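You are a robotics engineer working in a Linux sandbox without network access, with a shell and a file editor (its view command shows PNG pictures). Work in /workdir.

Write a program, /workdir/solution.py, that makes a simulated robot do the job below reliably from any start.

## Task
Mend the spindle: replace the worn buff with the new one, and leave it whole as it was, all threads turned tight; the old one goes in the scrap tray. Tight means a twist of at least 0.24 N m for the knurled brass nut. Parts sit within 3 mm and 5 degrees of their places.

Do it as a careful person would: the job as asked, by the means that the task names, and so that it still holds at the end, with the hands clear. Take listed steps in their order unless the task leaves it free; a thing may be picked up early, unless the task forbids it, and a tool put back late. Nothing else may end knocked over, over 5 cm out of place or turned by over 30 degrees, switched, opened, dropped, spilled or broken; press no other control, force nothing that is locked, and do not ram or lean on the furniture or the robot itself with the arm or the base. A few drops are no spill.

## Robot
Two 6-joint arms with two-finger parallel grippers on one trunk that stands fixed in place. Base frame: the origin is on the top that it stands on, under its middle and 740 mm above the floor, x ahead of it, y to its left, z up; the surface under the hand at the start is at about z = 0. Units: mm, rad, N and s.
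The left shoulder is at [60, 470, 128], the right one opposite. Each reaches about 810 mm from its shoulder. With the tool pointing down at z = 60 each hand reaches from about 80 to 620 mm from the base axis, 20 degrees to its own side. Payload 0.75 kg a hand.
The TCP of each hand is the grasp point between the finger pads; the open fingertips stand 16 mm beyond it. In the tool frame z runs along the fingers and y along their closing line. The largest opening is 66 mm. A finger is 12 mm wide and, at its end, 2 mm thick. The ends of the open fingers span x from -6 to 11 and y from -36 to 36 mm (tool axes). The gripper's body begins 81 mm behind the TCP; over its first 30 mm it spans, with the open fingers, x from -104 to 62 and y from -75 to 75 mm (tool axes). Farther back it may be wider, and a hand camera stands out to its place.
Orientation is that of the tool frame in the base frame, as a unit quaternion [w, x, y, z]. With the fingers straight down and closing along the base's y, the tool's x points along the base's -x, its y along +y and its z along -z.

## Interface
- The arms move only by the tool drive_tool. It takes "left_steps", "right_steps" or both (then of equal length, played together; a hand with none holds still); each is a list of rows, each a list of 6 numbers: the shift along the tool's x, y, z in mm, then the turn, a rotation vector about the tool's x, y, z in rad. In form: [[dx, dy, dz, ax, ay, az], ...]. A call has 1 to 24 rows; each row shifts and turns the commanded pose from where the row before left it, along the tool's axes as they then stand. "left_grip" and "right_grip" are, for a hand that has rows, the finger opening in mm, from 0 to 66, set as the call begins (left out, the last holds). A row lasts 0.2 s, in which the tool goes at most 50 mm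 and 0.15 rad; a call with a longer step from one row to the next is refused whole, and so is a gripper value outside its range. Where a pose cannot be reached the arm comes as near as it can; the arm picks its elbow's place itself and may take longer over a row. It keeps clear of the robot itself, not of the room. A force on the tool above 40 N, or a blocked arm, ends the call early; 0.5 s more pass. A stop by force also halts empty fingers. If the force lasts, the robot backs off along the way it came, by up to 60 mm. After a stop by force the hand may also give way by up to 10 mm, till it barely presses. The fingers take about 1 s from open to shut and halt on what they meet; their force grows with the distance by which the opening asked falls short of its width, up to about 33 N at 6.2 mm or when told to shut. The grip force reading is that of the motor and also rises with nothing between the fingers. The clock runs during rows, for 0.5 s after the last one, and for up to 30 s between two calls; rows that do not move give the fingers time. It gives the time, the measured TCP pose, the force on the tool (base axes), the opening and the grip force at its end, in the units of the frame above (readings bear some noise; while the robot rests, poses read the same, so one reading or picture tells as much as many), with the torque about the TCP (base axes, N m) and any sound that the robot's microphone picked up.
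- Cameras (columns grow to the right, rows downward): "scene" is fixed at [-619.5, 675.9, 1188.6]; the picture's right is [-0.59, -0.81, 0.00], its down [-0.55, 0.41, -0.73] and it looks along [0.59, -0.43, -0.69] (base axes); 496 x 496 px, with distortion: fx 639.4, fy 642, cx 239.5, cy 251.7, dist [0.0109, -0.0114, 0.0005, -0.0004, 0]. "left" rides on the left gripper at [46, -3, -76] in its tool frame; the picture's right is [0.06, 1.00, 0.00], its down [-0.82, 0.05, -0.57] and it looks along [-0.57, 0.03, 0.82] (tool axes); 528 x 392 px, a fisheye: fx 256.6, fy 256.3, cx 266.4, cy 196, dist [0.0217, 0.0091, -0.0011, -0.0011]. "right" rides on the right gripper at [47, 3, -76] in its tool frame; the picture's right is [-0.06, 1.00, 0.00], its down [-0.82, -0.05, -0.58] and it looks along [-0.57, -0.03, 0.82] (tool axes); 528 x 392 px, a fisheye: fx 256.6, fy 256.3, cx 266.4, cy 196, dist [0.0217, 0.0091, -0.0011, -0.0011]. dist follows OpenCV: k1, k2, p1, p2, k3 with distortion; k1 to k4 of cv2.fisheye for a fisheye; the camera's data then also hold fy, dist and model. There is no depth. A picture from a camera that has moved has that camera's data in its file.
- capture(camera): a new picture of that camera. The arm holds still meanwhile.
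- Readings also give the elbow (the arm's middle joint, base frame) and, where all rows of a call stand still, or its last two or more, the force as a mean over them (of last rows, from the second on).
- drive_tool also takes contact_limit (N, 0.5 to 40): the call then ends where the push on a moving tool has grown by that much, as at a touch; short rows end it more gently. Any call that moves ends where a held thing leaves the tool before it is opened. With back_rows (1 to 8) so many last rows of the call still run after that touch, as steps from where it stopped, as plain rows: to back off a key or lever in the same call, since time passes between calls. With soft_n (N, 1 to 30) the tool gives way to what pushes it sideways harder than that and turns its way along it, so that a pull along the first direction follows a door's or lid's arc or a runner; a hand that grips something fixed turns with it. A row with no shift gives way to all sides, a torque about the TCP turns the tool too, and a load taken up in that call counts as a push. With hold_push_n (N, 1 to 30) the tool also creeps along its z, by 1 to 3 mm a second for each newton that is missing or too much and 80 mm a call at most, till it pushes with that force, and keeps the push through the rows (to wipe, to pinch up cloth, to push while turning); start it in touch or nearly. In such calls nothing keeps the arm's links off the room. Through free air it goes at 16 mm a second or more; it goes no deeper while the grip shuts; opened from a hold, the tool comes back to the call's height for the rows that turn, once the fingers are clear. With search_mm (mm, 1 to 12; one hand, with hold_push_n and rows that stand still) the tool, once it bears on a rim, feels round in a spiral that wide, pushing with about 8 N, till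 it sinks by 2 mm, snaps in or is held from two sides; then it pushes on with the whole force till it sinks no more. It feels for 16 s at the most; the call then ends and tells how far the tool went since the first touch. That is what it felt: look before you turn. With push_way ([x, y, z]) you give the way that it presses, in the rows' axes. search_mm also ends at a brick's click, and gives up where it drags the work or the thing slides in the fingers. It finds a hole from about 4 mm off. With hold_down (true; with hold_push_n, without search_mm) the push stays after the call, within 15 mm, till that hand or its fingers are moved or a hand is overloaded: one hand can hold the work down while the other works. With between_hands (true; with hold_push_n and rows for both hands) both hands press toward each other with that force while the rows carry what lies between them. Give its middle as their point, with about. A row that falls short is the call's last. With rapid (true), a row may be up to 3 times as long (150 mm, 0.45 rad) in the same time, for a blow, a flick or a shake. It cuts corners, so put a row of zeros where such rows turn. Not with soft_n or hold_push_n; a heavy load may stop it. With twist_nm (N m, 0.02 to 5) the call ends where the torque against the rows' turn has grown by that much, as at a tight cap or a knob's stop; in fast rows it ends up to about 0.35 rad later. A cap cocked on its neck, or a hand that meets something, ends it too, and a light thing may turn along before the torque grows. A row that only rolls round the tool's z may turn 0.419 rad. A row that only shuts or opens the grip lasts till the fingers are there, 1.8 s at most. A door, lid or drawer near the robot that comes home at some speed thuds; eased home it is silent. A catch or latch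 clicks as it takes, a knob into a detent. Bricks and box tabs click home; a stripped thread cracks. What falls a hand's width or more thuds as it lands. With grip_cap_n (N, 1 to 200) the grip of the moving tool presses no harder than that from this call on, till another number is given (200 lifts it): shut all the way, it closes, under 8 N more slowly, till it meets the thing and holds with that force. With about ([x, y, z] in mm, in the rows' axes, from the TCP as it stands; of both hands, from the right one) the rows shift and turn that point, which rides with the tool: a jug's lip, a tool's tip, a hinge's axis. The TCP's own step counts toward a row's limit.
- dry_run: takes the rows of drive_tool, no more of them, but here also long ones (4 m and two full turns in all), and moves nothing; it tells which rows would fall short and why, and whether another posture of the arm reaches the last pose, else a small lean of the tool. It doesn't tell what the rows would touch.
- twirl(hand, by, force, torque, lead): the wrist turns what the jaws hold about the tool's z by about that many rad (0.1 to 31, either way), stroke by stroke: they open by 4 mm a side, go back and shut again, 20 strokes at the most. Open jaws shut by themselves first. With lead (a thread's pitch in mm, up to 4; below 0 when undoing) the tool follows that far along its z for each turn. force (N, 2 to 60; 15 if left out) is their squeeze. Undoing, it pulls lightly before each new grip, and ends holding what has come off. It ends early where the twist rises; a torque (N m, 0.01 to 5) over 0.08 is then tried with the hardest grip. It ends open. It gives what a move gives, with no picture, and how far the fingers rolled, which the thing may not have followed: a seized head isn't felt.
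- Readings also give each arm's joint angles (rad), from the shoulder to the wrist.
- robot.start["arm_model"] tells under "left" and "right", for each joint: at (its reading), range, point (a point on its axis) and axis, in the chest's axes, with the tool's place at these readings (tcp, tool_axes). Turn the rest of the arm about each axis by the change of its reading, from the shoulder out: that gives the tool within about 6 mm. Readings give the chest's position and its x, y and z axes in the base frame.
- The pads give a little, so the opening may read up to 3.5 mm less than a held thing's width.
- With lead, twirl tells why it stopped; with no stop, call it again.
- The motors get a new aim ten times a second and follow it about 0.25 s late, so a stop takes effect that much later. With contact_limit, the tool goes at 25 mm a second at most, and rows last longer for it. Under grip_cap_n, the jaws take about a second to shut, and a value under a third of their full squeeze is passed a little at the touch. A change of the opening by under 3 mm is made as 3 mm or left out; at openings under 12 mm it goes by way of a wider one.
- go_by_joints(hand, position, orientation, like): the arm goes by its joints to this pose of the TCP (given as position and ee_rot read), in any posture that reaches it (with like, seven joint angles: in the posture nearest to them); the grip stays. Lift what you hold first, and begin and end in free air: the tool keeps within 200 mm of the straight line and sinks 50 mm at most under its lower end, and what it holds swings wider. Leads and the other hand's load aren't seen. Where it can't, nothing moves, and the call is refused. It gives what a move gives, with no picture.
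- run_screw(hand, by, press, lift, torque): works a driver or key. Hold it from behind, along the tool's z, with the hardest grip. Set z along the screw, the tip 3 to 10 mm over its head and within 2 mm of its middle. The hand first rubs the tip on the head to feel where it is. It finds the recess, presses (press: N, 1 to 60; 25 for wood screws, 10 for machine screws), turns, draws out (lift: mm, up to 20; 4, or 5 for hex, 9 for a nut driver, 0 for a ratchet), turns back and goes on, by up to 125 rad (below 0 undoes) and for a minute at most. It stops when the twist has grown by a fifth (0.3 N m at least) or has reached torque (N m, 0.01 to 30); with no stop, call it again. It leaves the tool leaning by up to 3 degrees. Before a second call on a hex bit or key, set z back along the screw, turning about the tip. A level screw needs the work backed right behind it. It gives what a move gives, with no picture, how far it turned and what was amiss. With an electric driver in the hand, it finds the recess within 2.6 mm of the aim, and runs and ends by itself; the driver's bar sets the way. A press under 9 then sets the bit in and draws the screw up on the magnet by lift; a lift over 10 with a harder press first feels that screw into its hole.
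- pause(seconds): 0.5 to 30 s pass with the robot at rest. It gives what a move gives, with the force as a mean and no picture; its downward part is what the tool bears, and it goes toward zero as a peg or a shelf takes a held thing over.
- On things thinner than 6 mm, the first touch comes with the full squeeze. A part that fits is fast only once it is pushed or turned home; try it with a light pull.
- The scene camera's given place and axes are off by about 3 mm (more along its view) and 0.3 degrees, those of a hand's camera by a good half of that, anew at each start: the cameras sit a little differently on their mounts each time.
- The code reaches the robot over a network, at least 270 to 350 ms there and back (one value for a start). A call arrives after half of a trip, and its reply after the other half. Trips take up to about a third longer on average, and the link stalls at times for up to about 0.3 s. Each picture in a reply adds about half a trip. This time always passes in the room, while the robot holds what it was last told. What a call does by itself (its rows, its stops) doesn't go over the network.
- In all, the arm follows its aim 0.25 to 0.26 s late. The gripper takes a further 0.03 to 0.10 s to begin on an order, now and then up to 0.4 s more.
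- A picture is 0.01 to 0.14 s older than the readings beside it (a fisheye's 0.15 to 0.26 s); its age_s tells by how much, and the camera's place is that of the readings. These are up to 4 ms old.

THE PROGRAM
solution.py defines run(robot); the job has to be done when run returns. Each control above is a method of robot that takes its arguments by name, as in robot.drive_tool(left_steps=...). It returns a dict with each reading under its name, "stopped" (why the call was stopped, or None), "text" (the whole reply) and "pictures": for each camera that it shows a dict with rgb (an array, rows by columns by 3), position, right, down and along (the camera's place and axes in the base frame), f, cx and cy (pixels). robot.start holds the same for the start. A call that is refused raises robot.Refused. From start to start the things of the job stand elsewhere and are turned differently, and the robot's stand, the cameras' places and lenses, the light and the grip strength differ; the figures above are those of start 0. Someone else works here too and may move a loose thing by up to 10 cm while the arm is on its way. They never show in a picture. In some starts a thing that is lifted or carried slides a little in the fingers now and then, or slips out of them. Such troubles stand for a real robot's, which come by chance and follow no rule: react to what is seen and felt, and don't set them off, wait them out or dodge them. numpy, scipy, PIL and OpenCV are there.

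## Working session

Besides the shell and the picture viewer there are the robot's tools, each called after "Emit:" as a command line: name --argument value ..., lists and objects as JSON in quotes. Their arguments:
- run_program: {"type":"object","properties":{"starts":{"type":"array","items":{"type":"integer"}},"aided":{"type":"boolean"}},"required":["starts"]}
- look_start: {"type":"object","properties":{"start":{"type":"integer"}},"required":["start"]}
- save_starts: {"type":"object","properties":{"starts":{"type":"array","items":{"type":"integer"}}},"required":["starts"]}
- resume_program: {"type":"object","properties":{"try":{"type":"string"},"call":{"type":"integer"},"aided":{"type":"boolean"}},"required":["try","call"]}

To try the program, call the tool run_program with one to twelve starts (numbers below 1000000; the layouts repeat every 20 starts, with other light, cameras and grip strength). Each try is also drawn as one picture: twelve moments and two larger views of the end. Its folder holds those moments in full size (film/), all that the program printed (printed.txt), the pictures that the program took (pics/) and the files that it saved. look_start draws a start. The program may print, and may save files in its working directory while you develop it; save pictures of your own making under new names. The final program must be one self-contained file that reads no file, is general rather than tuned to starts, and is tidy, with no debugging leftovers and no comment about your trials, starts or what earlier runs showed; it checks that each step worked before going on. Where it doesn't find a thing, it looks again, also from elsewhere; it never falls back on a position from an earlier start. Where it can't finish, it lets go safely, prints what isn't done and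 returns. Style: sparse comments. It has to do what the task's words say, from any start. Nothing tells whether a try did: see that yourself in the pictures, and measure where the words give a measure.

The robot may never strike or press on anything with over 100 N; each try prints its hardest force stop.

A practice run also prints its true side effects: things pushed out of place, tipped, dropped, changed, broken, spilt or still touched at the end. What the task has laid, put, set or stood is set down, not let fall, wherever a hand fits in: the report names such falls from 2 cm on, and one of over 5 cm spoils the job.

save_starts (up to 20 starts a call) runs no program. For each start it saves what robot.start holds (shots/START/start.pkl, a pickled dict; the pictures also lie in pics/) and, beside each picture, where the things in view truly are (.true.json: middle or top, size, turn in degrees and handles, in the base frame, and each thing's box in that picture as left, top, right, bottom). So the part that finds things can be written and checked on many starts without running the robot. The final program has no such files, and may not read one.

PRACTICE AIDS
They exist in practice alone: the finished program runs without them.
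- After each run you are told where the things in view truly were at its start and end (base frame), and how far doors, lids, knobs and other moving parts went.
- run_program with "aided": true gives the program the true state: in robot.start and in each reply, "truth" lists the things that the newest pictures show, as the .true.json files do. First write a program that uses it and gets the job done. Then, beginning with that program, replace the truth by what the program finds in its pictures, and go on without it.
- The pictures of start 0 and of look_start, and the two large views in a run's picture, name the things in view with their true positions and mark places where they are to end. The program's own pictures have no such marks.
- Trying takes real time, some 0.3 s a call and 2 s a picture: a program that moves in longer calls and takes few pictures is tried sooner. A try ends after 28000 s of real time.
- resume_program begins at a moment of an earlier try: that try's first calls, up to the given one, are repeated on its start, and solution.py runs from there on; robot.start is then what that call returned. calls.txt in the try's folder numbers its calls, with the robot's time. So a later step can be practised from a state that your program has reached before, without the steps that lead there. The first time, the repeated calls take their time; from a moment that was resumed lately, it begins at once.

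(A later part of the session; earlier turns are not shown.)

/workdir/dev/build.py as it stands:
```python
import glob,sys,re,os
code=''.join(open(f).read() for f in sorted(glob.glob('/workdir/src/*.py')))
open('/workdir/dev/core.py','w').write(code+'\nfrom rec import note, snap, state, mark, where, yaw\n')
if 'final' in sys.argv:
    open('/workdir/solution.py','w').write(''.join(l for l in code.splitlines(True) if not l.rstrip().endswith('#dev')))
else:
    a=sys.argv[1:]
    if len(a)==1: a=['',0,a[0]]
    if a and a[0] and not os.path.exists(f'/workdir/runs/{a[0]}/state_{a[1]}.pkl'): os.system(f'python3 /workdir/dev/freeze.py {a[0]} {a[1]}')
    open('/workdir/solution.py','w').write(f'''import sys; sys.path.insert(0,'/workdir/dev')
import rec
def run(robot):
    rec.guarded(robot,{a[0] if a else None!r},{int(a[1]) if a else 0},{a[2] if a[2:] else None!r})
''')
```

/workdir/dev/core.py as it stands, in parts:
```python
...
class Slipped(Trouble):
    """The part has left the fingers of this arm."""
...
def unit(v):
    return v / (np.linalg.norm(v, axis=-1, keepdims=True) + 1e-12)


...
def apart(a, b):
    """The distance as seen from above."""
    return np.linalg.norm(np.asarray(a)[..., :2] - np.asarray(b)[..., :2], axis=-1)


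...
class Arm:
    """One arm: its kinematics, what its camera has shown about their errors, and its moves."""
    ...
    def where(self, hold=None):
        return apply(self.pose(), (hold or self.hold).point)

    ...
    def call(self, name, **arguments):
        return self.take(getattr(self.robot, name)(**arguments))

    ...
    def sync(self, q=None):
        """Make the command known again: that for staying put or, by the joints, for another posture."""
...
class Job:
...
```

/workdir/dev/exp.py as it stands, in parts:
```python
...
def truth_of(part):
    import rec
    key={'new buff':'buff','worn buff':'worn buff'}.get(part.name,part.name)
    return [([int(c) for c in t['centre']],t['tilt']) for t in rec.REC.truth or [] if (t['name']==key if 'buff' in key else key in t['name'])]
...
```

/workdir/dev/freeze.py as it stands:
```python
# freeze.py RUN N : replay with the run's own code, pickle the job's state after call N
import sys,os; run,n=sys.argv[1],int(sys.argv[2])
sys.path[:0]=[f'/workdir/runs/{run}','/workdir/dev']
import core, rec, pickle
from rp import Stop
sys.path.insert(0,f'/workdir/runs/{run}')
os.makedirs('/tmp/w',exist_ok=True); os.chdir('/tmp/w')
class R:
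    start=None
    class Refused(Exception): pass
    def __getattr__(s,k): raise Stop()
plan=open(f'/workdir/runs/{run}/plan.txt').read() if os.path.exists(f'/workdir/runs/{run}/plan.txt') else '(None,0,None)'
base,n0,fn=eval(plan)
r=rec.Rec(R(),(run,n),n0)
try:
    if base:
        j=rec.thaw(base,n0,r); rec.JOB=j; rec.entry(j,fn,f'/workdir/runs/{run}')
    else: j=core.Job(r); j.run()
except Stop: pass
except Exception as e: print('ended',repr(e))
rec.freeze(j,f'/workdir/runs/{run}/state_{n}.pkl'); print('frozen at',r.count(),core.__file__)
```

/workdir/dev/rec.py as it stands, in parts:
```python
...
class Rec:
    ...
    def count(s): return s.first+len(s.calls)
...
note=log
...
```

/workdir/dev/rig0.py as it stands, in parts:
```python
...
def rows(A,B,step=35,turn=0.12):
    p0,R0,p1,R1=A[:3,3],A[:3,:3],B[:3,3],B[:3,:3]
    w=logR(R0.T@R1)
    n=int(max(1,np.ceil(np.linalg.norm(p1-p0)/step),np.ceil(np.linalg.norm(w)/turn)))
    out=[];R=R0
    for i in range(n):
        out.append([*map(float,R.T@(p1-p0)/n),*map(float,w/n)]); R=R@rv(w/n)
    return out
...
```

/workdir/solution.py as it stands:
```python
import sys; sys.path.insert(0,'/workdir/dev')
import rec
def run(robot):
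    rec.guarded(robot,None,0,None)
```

```bash
cd /workdir && cat >> dev/exp.py <<'E'

def chaos(j,p=0.13):
    import core
    rng=np.random.default_rng(int(abs(j.left.q[0]*1e5+j.right.q[1]*1e6+j.left.q[3]*1e7))%99991)
    orig=core.Arm.play; count={}
    def play(a,rows,goal,gap=None,**o):
        h=a.held
        if h in j.parts and len(rows)>6 and gap is None and not o and count.get(h.name,0)<2 and rng.random()<p and np.abs(np.array(rows)[:,:3]).sum()>20:
            count[h.name]=count.get(h.name,0)+1
            k=int(rng.integers(2,min(len(rows)-2,24))); S=a.side+'_steps'
            a.call('drive_tool',**{S:rows[:k]})
            w=a.where()
            if w[2]>90 and (apart(w,j.foot)>70 or w[2]>200):
                t=unit(rng.normal(size=2))*rng.uniform(0,.11)
                a.call('drive_tool',**{S:[[0,0,0,float(t[0]),float(t[1]),0]]*3},about=[float(x) for x in a.hold.point])
            a.call('drive_tool',**{S:rows[k:k+2],a.side+'_grip':float(min(66,h.width+12))})
            a.sync(); note('DROP',h.name,'at',w.round(),'foot',j.foot.round())
            raise Slipped(a,h)
        return orig(a,rows,goal,gap,**o)
    core.Arm.play=play
    core.Job.tighten=lambda *a:None
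    try: j.run()
    except Trouble as e:
        note('FAILED',e,rec.where(e)[-4:],[(p.name,truth_of(p)) for p in j.parts if p.name in str(e)]); print('Stopped',e)
        j.robot.capture(camera='scene')
E
python3 dev/build.py chaos
```

```text
(no output)
```

Emit:
run_program --starts '[220,221,222,224,226,227,228,229,234,237,238,239]' --aided true

```text
start 220: the program ran to its end; ended at 902 s after 448 calls; force stops 0; side effects: none; picture: runs/037_start220/film.png
truly, at the start (base frame, mm): buff middle [104.0, 108.0, 16.0], turned -61.0 degrees; round horsehair brush middle [260.0, 0.0, 88.0], turned -90.0 degrees; felt burnisher middle [260.0, 0.0, 134.0], turned -90.0 degrees; clamping flange middle [260.0, 0.0, 155.0], turned -90.0 degrees; knurled brass nut middle [260.0, 0.0, 170.0], turned -90.0 degrees; worn buff middle [260.0, 0.0, 56.0], turned -90.0 degrees; scrap tray top [270.0, -330.0, 4.0], turned -90.0 degrees; leaflet middle [445.0, 340.0, 133.0], turned -86.0 degrees; scrap tray middle [270.0, -330.0, 18.0], turned -90.0 degrees
truly, at the end (base frame, mm): buff middle [260.0, 0.0, 56.0], turned -47.0 degrees; round horsehair brush middle [260.0, 0.0, 88.0], turned -95.0 degrees; spindle spacer middle [260.0, 0.0, 112.0], turned 58.0 degrees; felt burnisher middle [260.0, 0.0, 134.0], turned -91.0 degrees; clamping flange middle [260.0, 0.0, 155.0], turned -91.0 degrees; knurled brass nut middle [260.0, 0.0, 180.0], turned 180.0 degrees; worn buff middle [268.0, -331.0, 20.0], turned -123.0 degrees; scrap tray top [270.0, -330.0, 4.0], turned -90.0 degrees; leaflet middle [445.0, 340.0, 133.0], turned -86.0 degrees; scrap tray middle [270.0, -330.0, 18.0], turned -90.0 degrees
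the flange slipped away
the new buff slipped away
the brush slipped away
the spacer slipped away
the burnisher slipped away
the flange slipped away

start 221: the program ran to its end; ended at 329 s after 172 calls; force stops 0; side effects: none; picture: runs/037_start221/film.png
truly, at the start (base frame, mm): buff middle [123.0, 247.0, 16.0], turned -32.0 degrees; round horsehair brush middle [260.0, 0.0, 88.0], turned -90.0 degrees; felt burnisher middle [260.0, 0.0, 134.0], turned -90.0 degrees; clamping flange middle [260.0, 0.0, 155.0], turned -90.0 degrees; knurled brass nut middle [260.0, 0.0, 170.0], turned -90.0 degrees; worn buff middle [260.0, 0.0, 56.0], turned -90.0 degrees; scrap tray top [270.0, -330.0, 4.0], turned -90.0 degrees; scrap tray middle [270.0, -330.0, 18.0], turned -90.0 degrees; leaflet middle [517.0, 300.0, 133.0], turned -106.0 degrees
truly, at the end (base frame, mm): buff middle [199.0, 141.0, 16.0], turned -25.0 degrees; round horsehair brush middle [260.0, 0.0, 88.0], turned -90.0 degrees; felt burnisher middle [260.0, 0.0, 134.0], turned -90.0 degrees; clamping flange middle [260.0, 0.0, 155.0], turned -90.0 degrees; knurled brass nut middle [42.0, 349.0, 17.0], turned -60.0 degrees; worn buff middle [260.0, 0.0, 56.0], turned -90.0 degrees; scrap tray top [270.0, -330.0, 4.0], turned -90.0 degrees; scrap tray middle [270.0, -330.0, 18.0], turned -90.0 degrees; leaflet middle [517.0, 300.0, 133.0], turned -106.0 degrees
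the nut slipped away
Stopped the nut was not found

start 222: the program ran to its end; ended at 1413 s after 708 calls; force stops 0; side effects: none; picture: runs/037_start222/film.png
truly, at the start (base frame, mm): buff middle [248.0, 324.0, 16.0], turned -81.0 degrees; round horsehair brush middle [210.0, 50.0, 88.0], turned -90.0 degrees; felt burnisher middle [210.0, 50.0, 134.0], turned -90.0 degrees; clamping flange middle [210.0, 50.0, 155.0], turned -90.0 degrees; knurled brass nut middle [210.0, 50.0, 170.0], turned -90.0 degrees; worn buff middle [210.0, 50.0, 56.0], turned -90.0 degrees; scrap tray top [220.0, -280.0, 4.0], turned -90.0 degrees; leaflet middle [503.0, 218.0, 133.0], turned -105.0 degrees; scrap tray middle [220.0, -280.0, 18.0], turned -90.0 degrees
truly, at the end (base frame, mm): 
the new buff slipped away
the new buff slipped away
the new buff slipped away
the new buff slipped away
the brush slipped away
the spacer slipped away
the spacer slipped away
the nut slipped away
the nut slipped away
Stopped neither hand can get at the nut

start 224: the program ran to its end; ended at 959 s after 478 calls; force stops 0; side effects: none; picture: runs/037_start224/film.png
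truly, at the start (base frame, mm): buff middle [175.0, 236.0, 16.0], turned 46.0 degrees; round horsehair brush middle [310.0, 100.0, 88.0], turned -90.0 degrees; felt burnisher middle [310.0, 100.0, 134.0], turned -90.0 degrees; clamping flange middle [310.0, 100.0, 155.0], turned -90.0 degrees; knurled brass nut middle [310.0, 100.0, 170.0], turned -90.0 degrees; worn buff middle [310.0, 100.0, 56.0], turned -90.0 degrees; scrap tray top [320.0, -230.0, 4.0], turned -90.0 degrees; scrap tray middle [320.0, -230.0, 18.0], turned -90.0 degrees; leaflet middle [488.0, 500.0, 133.0], turned -95.0 degrees
truly, at the end (base frame, mm): buff middle [310.0, 100.0, 56.0], turned 58.0 degrees; round horsehair brush middle [310.0, 100.0, 88.0], turned 79.0 degrees; felt burnisher middle [310.0, 100.0, 134.0], turned -53.0 degrees; clamping flange middle [310.0, 100.0, 155.0], turned -89.0 degrees; knurled brass nut middle [310.0, 100.0, 180.0], turned 146.0 degrees; worn buff middle [328.0, -234.0, 20.0], turned -114.0 degrees; scrap tray top [320.0, -230.0, 4.0], turned -90.0 degrees; leaflet middle [488.0, 500.0, 133.0], turned -95.0 degrees; scrap tray middle [320.0, -230.0, 18.0], turned -90.0 degrees
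the spacer slipped away
the brush slipped away
the spacer slipped away
the burnisher slipped away

start 226: the program ran to its end; ended at 1498 s after 742 calls; force stops 0; side effects: wp nut was dropped, not set down; wp brush was dropped, not set down; wp mop was dropped, not set down; wp flange was dropped, not set down; picture: runs/037_start226/film.png
truly, at the start (base frame, mm): buff middle [154.0, 94.0, 16.0], turned -57.0 degrees; round horsehair brush middle [310.0, 50.0, 88.0], turned -90.0 degrees; felt burnisher middle [310.0, 50.0, 134.0], turned -90.0 degrees; clamping flange middle [310.0, 50.0, 155.0], turned -90.0 degrees; knurled brass nut middle [310.0, 50.0, 170.0], turned -90.0 degrees; worn buff middle [310.0, 50.0, 56.0], turned -90.0 degrees; scrap tray top [320.0, -280.0, 4.0], turned -90.0 degrees; scrap tray middle [320.0, -280.0, 18.0], turned -90.0 degrees; leaflet middle [489.0, 301.0, 133.0], turned -92.0 degrees
truly, at the end (base frame, mm): buff middle [310.0, 50.0, 56.0], turned -44.0 degrees; round horsehair brush middle [310.0, 50.0, 88.0], turned 63.0 degrees; felt burnisher middle [310.0, 50.0, 134.0], turned -81.0 degrees; clamping flange middle [310.0, 50.0, 155.0], turned -81.0 degrees; knurled brass nut middle [310.0, 50.0, 180.0], turned 53.0 degrees; worn buff middle [326.0, -278.0, 20.0], turned -121.0 degrees; scrap tray top [321.0, -279.0, 4.0], turned -90.0 degrees; leaflet middle [489.0, 301.0, 133.0], turned -92.0 degrees; scrap tray middle [321.0, -279.0, 18.0], turned -90.0 degrees
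the nut slipped away
the nut slipped away
the brush slipped away
the brush slipped away
the worn buff slipped away
the new buff slipped away
the spacer slipped away
the spacer slipped away
the flange slipped away
the flange slipped away
the flange slipped away
the nut slipped away

start 227: the program ran to its end; ended at 1182 s after 590 calls; force stops 0; side effects: none; picture: runs/037_start227/film.png
truly, at the start (base frame, mm): buff middle [335.0, 142.0, 16.0], turned -19.0 degrees; round horsehair brush middle [310.0, 0.0, 88.0], turned -90.0 degrees; felt burnisher middle [310.0, 0.0, 134.0], turned -90.0 degrees; clamping flange middle [310.0, 0.0, 155.0], turned -90.0 degrees; knurled brass nut middle [310.0, 0.0, 170.0], turned -90.0 degrees; worn buff middle [310.0, 0.0, 56.0], turned -90.0 degrees; scrap tray top [320.0, -330.0, 4.0], turned -90.0 degrees; scrap tray middle [320.0, -330.0, 18.0], turned -90.0 degrees; leaflet middle [555.0, 266.0, 133.0], turned -78.0 degrees
truly, at the end (base frame, mm): buff middle [310.0, 0.0, 56.0], turned -37.0 degrees; round horsehair brush middle [310.0, 0.0, 88.0], turned -82.0 degrees; spindle spacer middle [310.0, 0.0, 112.0], turned -39.0 degrees; felt burnisher middle [310.0, 0.0, 134.0], turned -83.0 degrees; clamping flange middle [244.0, 49.0, 8.0], turned -61.0 degrees; knurled brass nut middle [164.0, 17.0, 8.0], turned 130.0 degrees; worn buff middle [323.0, -331.0, 20.0], turned -136.0 degrees; scrap tray top [320.0, -330.0, 4.0], turned -90.0 degrees; scrap tray middle [320.0, -330.0, 18.0], turned -90.0 degrees; leaflet middle [555.0, 266.0, 133.0], turned -78.0 degrees
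the spacer slipped away
the spacer slipped away
the worn buff slipped away
the new buff slipped away
the new buff slipped away
the brush slipped away
the burnisher slipped away
the flange slipped away
Stopped neither hand can get at the flange

start 228: the program ran to its end; ended at 434 s after 228 calls; force stops 0; side effects: none; picture: runs/037_start228/film.png
truly, at the start (base frame, mm): buff middle [202.0, 342.0, 16.0], turned -151.0 degrees; round horsehair brush middle [160.0, 150.0, 88.0], turned -90.0 degrees; felt burnisher middle [160.0, 150.0, 134.0], turned -90.0 degrees; clamping flange middle [160.0, 150.0, 155.0], turned -90.0 degrees; knurled brass nut middle [160.0, 150.0, 170.0], turned -90.0 degrees; worn buff middle [160.0, 150.0, 56.0], turned -90.0 degrees; scrap tray top [170.0, -180.0, 4.0], turned -90.0 degrees; leaflet middle [439.0, 477.0, 133.0], turned -79.0 degrees; scrap tray middle [170.0, -180.0, 18.0], turned -90.0 degrees
truly, at the end (base frame, mm): buff middle [279.0, 256.0, 16.0], turned -157.0 degrees; round horsehair brush middle [160.0, 150.0, 88.0], turned -90.0 degrees; spindle spacer middle [160.0, 150.0, 112.0], turned -90.0 degrees; felt burnisher middle [160.0, 150.0, 134.0], turned -90.0 degrees; clamping flange middle [160.0, 150.0, 155.0], turned -90.0 degrees; knurled brass nut middle [176.0, 414.0, 8.0], turned -151.0 degrees; worn buff middle [160.0, 150.0, 56.0], turned -90.0 degrees; scrap tray top [170.0, -180.0, 4.0], turned -90.0 degrees; leaflet middle [439.0, 477.0, 133.0], turned -79.0 degrees; scrap tray middle [170.0, -180.0, 18.0], turned -90.0 degrees
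the new buff slipped away
the new buff slipped away
the nut slipped away
Stopped the nut was not found

start 229: the program ran to its end; ended at 867 s after 437 calls; force stops 0; side effects: none; picture: runs/037_start229/film.png
truly, at the start (base frame, mm): buff middle [150.0, 192.0, 16.0], turned -58.0 degrees; round horsehair brush middle [160.0, 50.0, 88.0], turned -90.0 degrees; felt burnisher middle [160.0, 50.0, 134.0], turned -90.0 degrees; clamping flange middle [160.0, 50.0, 155.0], turned -90.0 degrees; knurled brass nut middle [160.0, 50.0, 170.0], turned -90.0 degrees; worn buff middle [160.0, 50.0, 56.0], turned -90.0 degrees; scrap tray top [170.0, -280.0, 4.0], turned -90.0 degrees; leaflet middle [443.0, 231.0, 133.0], turned -98.0 degrees; scrap tray middle [170.0, -280.0, 18.0], turned -90.0 degrees
truly, at the end (base frame, mm): buff middle [160.0, 50.0, 56.0], turned -60.0 degrees; round horsehair brush middle [160.0, 50.0, 88.0], turned -79.0 degrees; spindle spacer middle [-42.0, 37.0, 13.0], turned 34.0 degrees; felt burnisher middle [156.0, -100.0, 14.0], turned -92.0 degrees; clamping flange middle [244.0, 273.0, 7.0], turned -68.0 degrees; knurled brass nut middle [33.0, 173.0, 8.0], turned 153.0 degrees; worn buff middle [173.0, -276.0, 20.0], turned -107.0 degrees; scrap tray top [170.0, -280.0, 4.0], turned -90.0 degrees; leaflet middle [443.0, 231.0, 133.0], turned -98.0 degrees; scrap tray middle [170.0, -280.0, 18.0], turned -90.0 degrees
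the flange slipped away
the brush slipped away
the brush slipped away
the worn buff slipped away
the spacer slipped away
the spacer slipped away
Stopped the spacer was not found

start 234: the program ran to its end; ended at 282 s after 123 calls; force stops 0; side effects: wp nut is still touched; picture: runs/037_start234/film.png
truly, at the start (base frame, mm): buff middle [156.0, 197.0, 16.0], turned 118.0 degrees; round horsehair brush middle [210.0, 50.0, 88.0], turned -90.0 degrees; felt burnisher middle [210.0, 50.0, 134.0], turned -90.0 degrees; clamping flange middle [210.0, 50.0, 155.0], turned -90.0 degrees; knurled brass nut middle [210.0, 50.0, 170.0], turned -90.0 degrees; worn buff middle [210.0, 50.0, 56.0], turned -90.0 degrees; scrap tray top [220.0, -280.0, 4.0], turned -90.0 degrees; scrap tray middle [220.0, -280.0, 18.0], turned -90.0 degrees; leaflet middle [520.0, 318.0, 133.0], turned -91.0 degrees
truly, at the end (base frame, mm): buff middle [156.0, 197.0, 16.0], turned 118.0 degrees; round horsehair brush middle [210.0, 50.0, 88.0], turned -90.0 degrees; felt burnisher middle [210.0, 50.0, 134.0], turned -90.0 degrees; clamping flange middle [210.0, 50.0, 155.0], turned -90.0 degrees; knurled brass nut middle [293.0, -409.0, 321.0], turned -75.0 degrees; worn buff middle [210.0, 50.0, 56.0], turned -90.0 degrees; scrap tray top [220.0, -280.0, 4.0], turned -90.0 degrees; leaflet middle [520.0, 318.0, 133.0], turned -91.0 degrees; scrap tray middle [220.0, -280.0, 18.0], turned -90.0 degrees
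the nut slipped away
Stopped there is no clear place for the nut

start 237: the program ran to its end; ended at 1271 s after 626 calls; force stops 0; side effects: wp brush was dropped, not set down; wp nut was dropped, not set down; wp flange was dropped, not set down; picture: runs/037_start237/film.png
truly, at the start (base frame, mm): buff middle [175.0, 252.0, 16.0], turned 124.0 degrees; round horsehair brush middle [310.0, -50.0, 88.0], turned -90.0 degrees; felt burnisher middle [310.0, -50.0, 134.0], turned -90.0 degrees; clamping flange middle [310.0, -50.0, 155.0], turned -90.0 degrees; knurled brass nut middle [310.0, -50.0, 170.0], turned -90.0 degrees; worn buff middle [310.0, -50.0, 56.0], turned -90.0 degrees; scrap tray top [320.0, -380.0, 4.0], turned -90.0 degrees; scrap tray middle [320.0, -380.0, 18.0], turned -90.0 degrees
truly, at the end (base frame, mm): buff middle [310.0, -50.0, 56.0], turned 126.0 degrees; round horsehair brush middle [310.0, -50.0, 88.0], turned -53.0 degrees; spindle spacer middle [310.0, -50.0, 112.0], turned -96.0 degrees; felt burnisher middle [310.0, -50.0, 134.0], turned -97.0 degrees; clamping flange middle [231.0, -11.0, 7.0], turned 30.0 degrees; knurled brass nut middle [165.0, -55.0, 8.0], turned -118.0 degrees; worn buff middle [323.0, -378.0, 20.0], turned -133.0 degrees; scrap tray top [320.0, -380.0, 4.0], turned -90.0 degrees; scrap tray middle [320.0, -380.0, 18.0], turned -90.0 degrees; leaflet middle [513.0, 142.0, 133.0], turned -93.0 degrees
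the nut slipped away
the brush slipped away
the brush slipped away
the new buff slipped away
the new buff slipped away
the burnisher slipped away
the flange slipped away
the flange slipped away
Stopped neither hand can get at the flange

start 238: the program ran to its end; ended at 820 s after 425 calls; force stops 0; side effects: none; picture: runs/037_start238/film.png
truly, at the start (base frame, mm): buff middle [200.0, 265.0, 16.0], turned 78.0 degrees; round horsehair brush middle [260.0, 150.0, 88.0], turned -90.0 degrees; felt burnisher middle [260.0, 150.0, 134.0], turned -90.0 degrees; clamping flange middle [260.0, 150.0, 155.0], turned -90.0 degrees; knurled brass nut middle [260.0, 150.0, 170.0], turned -90.0 degrees; worn buff middle [260.0, 150.0, 56.0], turned -90.0 degrees; scrap tray top [270.0, -180.0, 4.0], turned -90.0 degrees; leaflet middle [547.0, 368.0, 133.0], turned -84.0 degrees; scrap tray middle [270.0, -180.0, 18.0], turned -90.0 degrees
truly, at the end (base frame, mm): buff middle [260.0, 150.0, 56.0], turned 78.0 degrees; round horsehair brush middle [260.0, 150.0, 88.0], turned -80.0 degrees; spindle spacer middle [260.0, 150.0, 112.0], turned -27.0 degrees; felt burnisher middle [260.0, 150.0, 134.0], turned -85.0 degrees; clamping flange middle [260.0, 150.0, 155.0], turned -80.0 degrees; knurled brass nut middle [260.0, 150.0, 180.0], turned 146.0 degrees; worn buff middle [273.0, -182.0, 20.0], turned -104.0 degrees; scrap tray top [270.0, -180.0, 4.0], turned -90.0 degrees; leaflet middle [547.0, 368.0, 133.0], turned -84.0 degrees; scrap tray middle [270.0, -180.0, 18.0], turned -90.0 degrees
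the brush slipped away
the worn buff slipped away
the new buff slipped away
the brush slipped away
the spacer slipped away
the spacer slipped away
the burnisher slipped away

start 239: the program ran to its end; ended at 1039 s after 541 calls; force stops 0; side effects: wp worn was dropped, not set down; picture: runs/037_start239/film.png
truly, at the start (base frame, mm): buff middle [40.0, 242.0, 16.0], turned -115.0 degrees; round horsehair brush middle [310.0, 150.0, 88.0], turned -90.0 degrees; felt burnisher middle [310.0, 150.0, 134.0], turned -90.0 degrees; clamping flange middle [310.0, 150.0, 155.0], turned -90.0 degrees; knurled brass nut middle [310.0, 150.0, 170.0], turned -90.0 degrees; worn buff middle [310.0, 150.0, 56.0], turned -90.0 degrees; scrap tray top [320.0, -180.0, 4.0], turned -90.0 degrees; scrap tray middle [320.0, -180.0, 18.0], turned -90.0 degrees
truly, at the end (base frame, mm): buff middle [310.0, 150.0, 56.0], turned -70.0 degrees; round horsehair brush middle [310.0, 150.0, 88.0], turned -89.0 degrees; felt burnisher middle [310.0, 150.0, 134.0], turned -77.0 degrees; clamping flange middle [310.0, 150.0, 155.0], turned -75.0 degrees; knurled brass nut middle [310.0, 150.0, 180.0], turned 149.0 degrees; worn buff middle [324.0, -180.0, 20.0], turned -107.0 degrees; scrap tray top [320.0, -180.0, 4.0], turned -90.0 degrees; leaflet middle [499.0, 556.0, 133.0], turned -81.0 degrees; scrap tray middle [320.0, -180.0, 18.0], turned -90.0 degrees
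the burnisher slipped away
the worn buff slipped away
the new buff slipped away
the brush slipped away
the burnisher slipped away
the burnisher slipped away
the flange slipped away
the nut slipped away
```

```bash
cd /workdir; for s in 220 226 237 239; do echo "-- $s"; grep -h "DROP\|\] found\|on shaft.*exp\|held thing" runs/037_start$s/trace.txt | grep -A1 "DROP\|held thing" | grep -v "^--" | sed -E 's/ +/ /g; s/\. / /g; s/\.\]/]/g; s/foot.*//; s/off by.*//; s/hand.*//' | cut -c1-70 | paste - - ; done
```

```text
-- 220
[89 197s] DROP flange at [262 -7 172] 	[94 203s] on shaft flange 0.85/195 [ -0.56 -0.11 148.22] 
[229 480s] DROP new buff at [262 -7 175] 	[234 487s] on shaft new buff 0.96/175 [ 0.34 0 41.53] 
[260 543s] DROP brush at [262 -8 165] 	[265 550s] on shaft brush 0.86/404 [ 0.46 0.58 72.15] 
[281 581s] DROP spacer at [309 -32 191] 	[286 588s] on shaft spacer 0.16/95 [ -0.04 0.04 107.31] 
[349 714s] DROP burnisher at [262 -6 176] 	[354 720s] on shaft burnisher 0.97/288 [ -0.1 0.32 120.48] 
[367 743s] DROP flange at [139 -96 15] 	[373 754s] on shaft flange 0.23/194 [ 0.36 0.12 146.54] 
-- 226
[66 148s] # drive_tool stopped in row 5 (left 	[71 154s] on shaft nut 0.22/116 [ -0.25 -0.39 170.11] 
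[120 263s] DROP nut at [212 171 184] 	[125 271s] on shaft nut 0.24/116 [ -0.17 0.67 166.19] 
[253 545s] DROP brush at [143 127 191] 	[265 573s] found brush [ 7.37 268.81 -2.5 ] lean 0 
[282 610s] DROP brush at [ 5 271 192] 	[293 636s] found brush [ 3.69 266.48 -2.53] lean 0 
[338 744s] DROP worn buff at [317 60 98] 	[343 750s] on shaft worn buff 0.87/188 [-0.33 -0.32 40.08] 
[387 835s] DROP new buff at [307 57 185] 	[392 842s] on shaft new buff 0.88/189 [-0.65 0.94 40.16] 
[452 960s] DROP spacer at [306 215 190] 	[458 969s] on shaft spacer 0.21/94 [ 0.08 0.16 106.18] 
[479 1007s] DROP spacer at [370 269 28] 	[489 1028s] found spacer [367.2 269.52 1.22] lean 0 
[588 1220s] # drive_tool stopped in row 5 (left 	[595 1232s] on shaft flange 0.21/194 [ -0.12 0.52 148.85] 
[615 1269s] DROP flange at [263 181 28] 	[621 1279s] on shaft flange 0.21/193 [ 0.07 -0.05 147.8 ] 
[646 1323s] DROP flange at [260 182 143] 	[651 1330s] on shaft flange 0.22/194 [ -0.03 -0.08 148.3 ] 
[703 1425s] DROP nut at [160 5 16] 	[708 1434s] on shaft nut 0.23/117 [ 0.15 0.7 166.25] 
-- 237
[95 203s] DROP nut at [254 -41 189] 	[99 208s] on shaft nut 0.25/116 [ -0.03 -0.52 166.67] 
[240 510s] DROP brush at [ 381 -104 191] 	[245 518s] on shaft brush 0.22/367 [-0.45 0.18 72.55] 
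[268 563s] DROP brush at [ 422 -105 28] 	[274 574s] on shaft brush 0.23/381 [-0.12 0.09 71.85] 
[344 712s] DROP new buff at [255 112 30] 	[350 723s] on shaft new buff 0.12/185 [-0.07 0.06 37.28] 
[400 831s] DROP new buff at [305 -38 140] 	[405 837s] on shaft new buff 0.84/182 [-0.35 0.83 40.24] 
[494 1012s] DROP burnisher at [ 345 -183 16] 	[500 1022s] on shaft burnisher 0.30/287 [ -0.3 -0.05 116.94] 
[572 1162s] DROP flange at [297 -34 188] 	[577 1168s] on shaft flange 0.20/194 [ -0.1 -0.19 147.99] 
[606 1226s] DROP flange at [230 3 193] 	[611 1233s] on shaft flange 0.17/200 [ 0.25 0.33 152.11] 
-- 239
[133 275s] # drive_tool stopped in row 7 (left 	[140 286s] on shaft burnisher 0.24/289 [ -0.19 0.61 117.53] 
[237 482s] DROP worn buff at [ 332 -176 103] 	[247 501s] found worn buff [ 325.1 -175.61 7.96] lean 0 
[285 577s] DROP new buff at [314 155 175] 	[290 584s] on shaft new buff 0.92/189 [-0.32 0.85 39.7 ] 
[311 622s] DROP brush at [314 154 167] 	[316 628s] on shaft brush 0.75/399 [ 0.47 0.46 71.82] 
[377 744s] DROP burnisher at [184 70 27] 	[383 755s] on shaft burnisher 0.22/287 [ 0.5 -0.06 122.83] 
[420 822s] DROP burnisher at [178 164 23] 	[426 832s] on shaft burnisher 0.26/290 [ 0.2 -0.06 116.79] 
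[488 948s] DROP flange at [313 155 164] 	[492 952s] on shaft flange 0.79/194 [ -0.3 -0.06 147.93] 
[505 973s] DROP nut at [213 290 19] 	[510 982s] on shaft nut 0.19/118 [ 0.22 0.68 171.21] 
```

```bash
cd /workdir && for s in 221 222 227 228 229 234 237; do echo "-- $s"; n=$(grep -n "DROP" runs/037_start$s/trace.txt | tail -1 | cut -d: -f1); tail -n +$n runs/037_start$s/trace.txt | grep -v "sight\|fallen$\|confirm\|held" | sed -E 's/ +/ /g; s/\. / /g; s/\.\]/]/g' | cut -c1-150 | (head -9; tail -3); done
```

```text
-- 221
[96 210s] DROP nut at [139 190 195] foot [266 5 0]
[96 210s] == slipped
[106 226s] fallen 0.65/150 [414 236 20 136] 0.00/0.05
[121 257s] fallen 0.78/171 [ 37 352 16 89] 0.90/0.00 0.65/122 [ 35 359 8 50] 0.66/0.00
[123 265s] # dry_run None ["left hand would fall short: row 11 (row 11: the arm would meet the robot's body; short by 41.0 mm and 0.017 rad; no clear 
[124 265s] # dry_run None ["left hand would fall short: row 10, 11 (row 10: the arm would meet the robot's body; short by 19.0 mm and 0.0 rad; no clea
[125 265s] # dry_run None ["left hand would fall short: row 10, 11 (row 10: the arm would meet the robot's body; short by 29.0 mm and 0.0 rad; no clea
[126 265s] # dry_run None ["left hand would fall short: row 10, 11 (row 10: the arm would meet the robot's body; short by 42.0 mm and 0.0 rad; no clea
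[127 265s] # dry_run None ["left hand would fall short: row 10, 11 (row 10: the arm would meet the robot's body; short by 13.0 mm and 0.0 rad; no clea
-- 222
[657 1318s] DROP nut at [111 81 190] foot [196 37 0]
[657 1318s] == slipped
[661 1322s] on shaft nut 0.22/116 [ -0.13 0.03 170.61] hand [ 1.72 0.02 27.08] exp 172.0
[663 1326s] fallen 0.86/147 [141 162 17 92] 0.94/0.00 0.65/147 [148 180 16 85] 0.86/0.06 0.67/67 [439 137 18 85] 0.71/0.29
[664 1326s] way left 20 deg 0.0 cost 4
[668 1335s] fallen 0.94/121 [140 163 18 91] 0.97/0.00
[673 1348s] way left 20 deg 0.0 cost 4
[677 1354s] fallen 0.94/121 [134 146 -0 0] 0.99/0.00 0.93/122 [134 146 -0 0] 0.99/0.00
[677 1354s] found nut [134.42 146.45 -0.17] lean 0 off by [-11.33 101.84 -0.17]
-- 227
[570 1137s] DROP flange at [238 50 188] foot [301 5 -0]
[570 1137s] == slipped
[575 1143s] on shaft flange 0.19/193 [ -0.15 0.45 148.07] hand [ 1.03 -0.06 24.33] exp 148.0
[578 1149s] fallen 0.99/144 [236 54 13 179] 0.97/0.07 0.99/142 [236 54 13 176] 0.97/0.07 0.92/143 [236 55 12 141] 0.97/0.07
[579 1149s] way left 42 deg 0.5 cost 22
[581 1158s] way right 42 deg -1.5 cost 31
[586 1169s] fallen 0.93/146 [235 54 15 176] 0.85/0.05 0.92/145 [235 54 14 176] 0.85/0.04
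[586 1169s] found flange [234.85 54.13 14.55] lean 180 off by [-20.81 44.64 14.55]
[586 1169s] == flange mount left
-- 228
[143 299s] DROP nut at [178 325 190] foot [140 145 0]
[143 299s] == slipped
[147 303s] fallen 0.89/98 [382 369 18 149] 0.41/0.75 0.77/61 [388 366 5 25] 0.41/0.65 0.75/61 [384 364 9 33] 0.38/0.81
[149 308s] fallen 0.74/125 [372 361 9 17] 0.49/0.51 0.71/125 [374 362 5 15] 0.48/0.54 0.63/183 [371 365 24 150] 0.45/0.55
[151 314s] fallen 0.96/185 [380 369 27 136] 0.39/0.84 0.94/125 [394 373 11 43] 0.39/0.84 0.80/122 [394 374 4 17] 0.39/0.87
[153 319s] fallen 0.92/62 [392 369 3 30] 0.39/0.78 0.72/100 [378 368 23 170] 0.65/0.32 0.67/103 [378 368 23 167] 0.62/0.33
[155 326s] fallen 0.96/188 [383 371 18 147] 0.41/0.72 0.95/187 [383 371 17 143] 0.40/0.73 0.98/126 [393 375 3 39] 0.42/0.69
[157 332s] fallen 0.78/187 [377 369 18 177] 0.46/0.48 0.84/126 [371 367 8 6] 0.47/0.43 0.75/187 [378 369 16 166] 0.44/0.51
[158 332s] # dry_run None ["left hand would fall short: row 10, 11 (row 10: the arm would meet the robot's body; short by 8.0 mm and 0.0 rad; no clear
[223 423s] fallen 0.70/160 [329 359 8 47] 0.00/0.00
[227 432s] FAILED the nut was not found [('finish', 1068), ('bring', 1086), ('recover', 1129), ('find', 1213)] [('nut', [([176, 414, 8], 0)])]
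[228 432s] END
-- 229
[379 745s] DROP spacer at [147 45 186] foot [155 47 -0]
[379 745s] == slipped
[384 752s] on shaft spacer 0.19/94 [ 0.08 0.12 106.47] hand [-0.13 -0.06 20.18] exp 104.0
[387 757s] fallen 0.80/110 [-48 34 13 91] 0.53/0.00 0.65/111 [-54 50 15 83] 0.55/0.00 0.61/117 [-56 38 4 36] 0.43/0.00
[388 757s] # dry_run None ["left hand would fall short: row 11 (row 11: the arm would meet the robot's body; short by 44.0 mm and 0.0 rad; no clear po
[389 757s] way left 42 deg 1.0 cost 32
[396 776s] fallen 0.97/113 [-51 36 12 90] 0.79/0.00
[399 784s] # drive_tool None ["left hand out of reach, approached as far as the arm can: row 7 (row 7: the arm would meet the robot's body; short by 5
[407 806s] fallen 0.67/111 [-48 49 14 90] 0.24/0.00
-- 234
[70 152s] DROP nut at [280 197 167] foot [201 61 -0]
[70 152s] == slipped
[75 159s] on shaft nut 0.20/118 [ 0.02 0.54 172.53] hand [-1.93 1.36 27.82] exp 172.0
[77 164s] fallen 0.96/184 [223 272 13 173] 0.98/0.00 0.91/186 [223 272 12 177] 0.98/0.00 0.95/126 [224 271 -6 4] 0.98/0.00
[78 164s] way left 0 deg 0.5 cost 4
[82 174s] fallen 0.84/183 [221 272 16 179] 0.97/0.00 0.84/181 [221 272 16 179] 0.97/0.00 0.83/183 [221 272 16 180] 0.97/0.00
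[82 174s] found nut [221.21 272.01 15.69] lean 180 off by [-58.8 74.34 15.69]
[82 174s] == nut park left
[83 174s] way left 0 deg 0.5 cost 4
-- 237
[606 1226s] DROP flange at [230 3 193] foot [305 -39 0]
[606 1226s] == slipped
[611 1233s] on shaft flange 0.17/200 [ 0.25 0.33 152.11] hand [-2.38 -0.81 18.79] exp 148.0
[614 1238s] fallen 0.88/120 [225 -0 15 175] 0.97/0.05 0.83/121 [226 1 12 179] 0.97/0.06 0.82/115 [225 -2 19 171] 0.98/0.06
[615 1238s] way right 42 deg -0.5 cost 36
[617 1247s] way left 42 deg 0.5 cost 20
[621 1257s] fallen 0.92/151 [224 -1 13 180] 0.85/0.03
[621 1257s] found flange [223.86 -0.6 12.51] lean 180 off by [-48.43 20.44 12.51]
[621 1257s] == flange mount right
```

```bash
cd /workdir; ls; wc -c src/*
```

```text
dev
pics
runs
shots
solution.py
src
src_026
src_029
src_030
src_033
src_old1
start0
view
 7229 src/a_base.py
 5925 src/b_things.py
16457 src/c_vision.py
19420 src/d_arm.py
40442 src/e_job.py
89473 total
```

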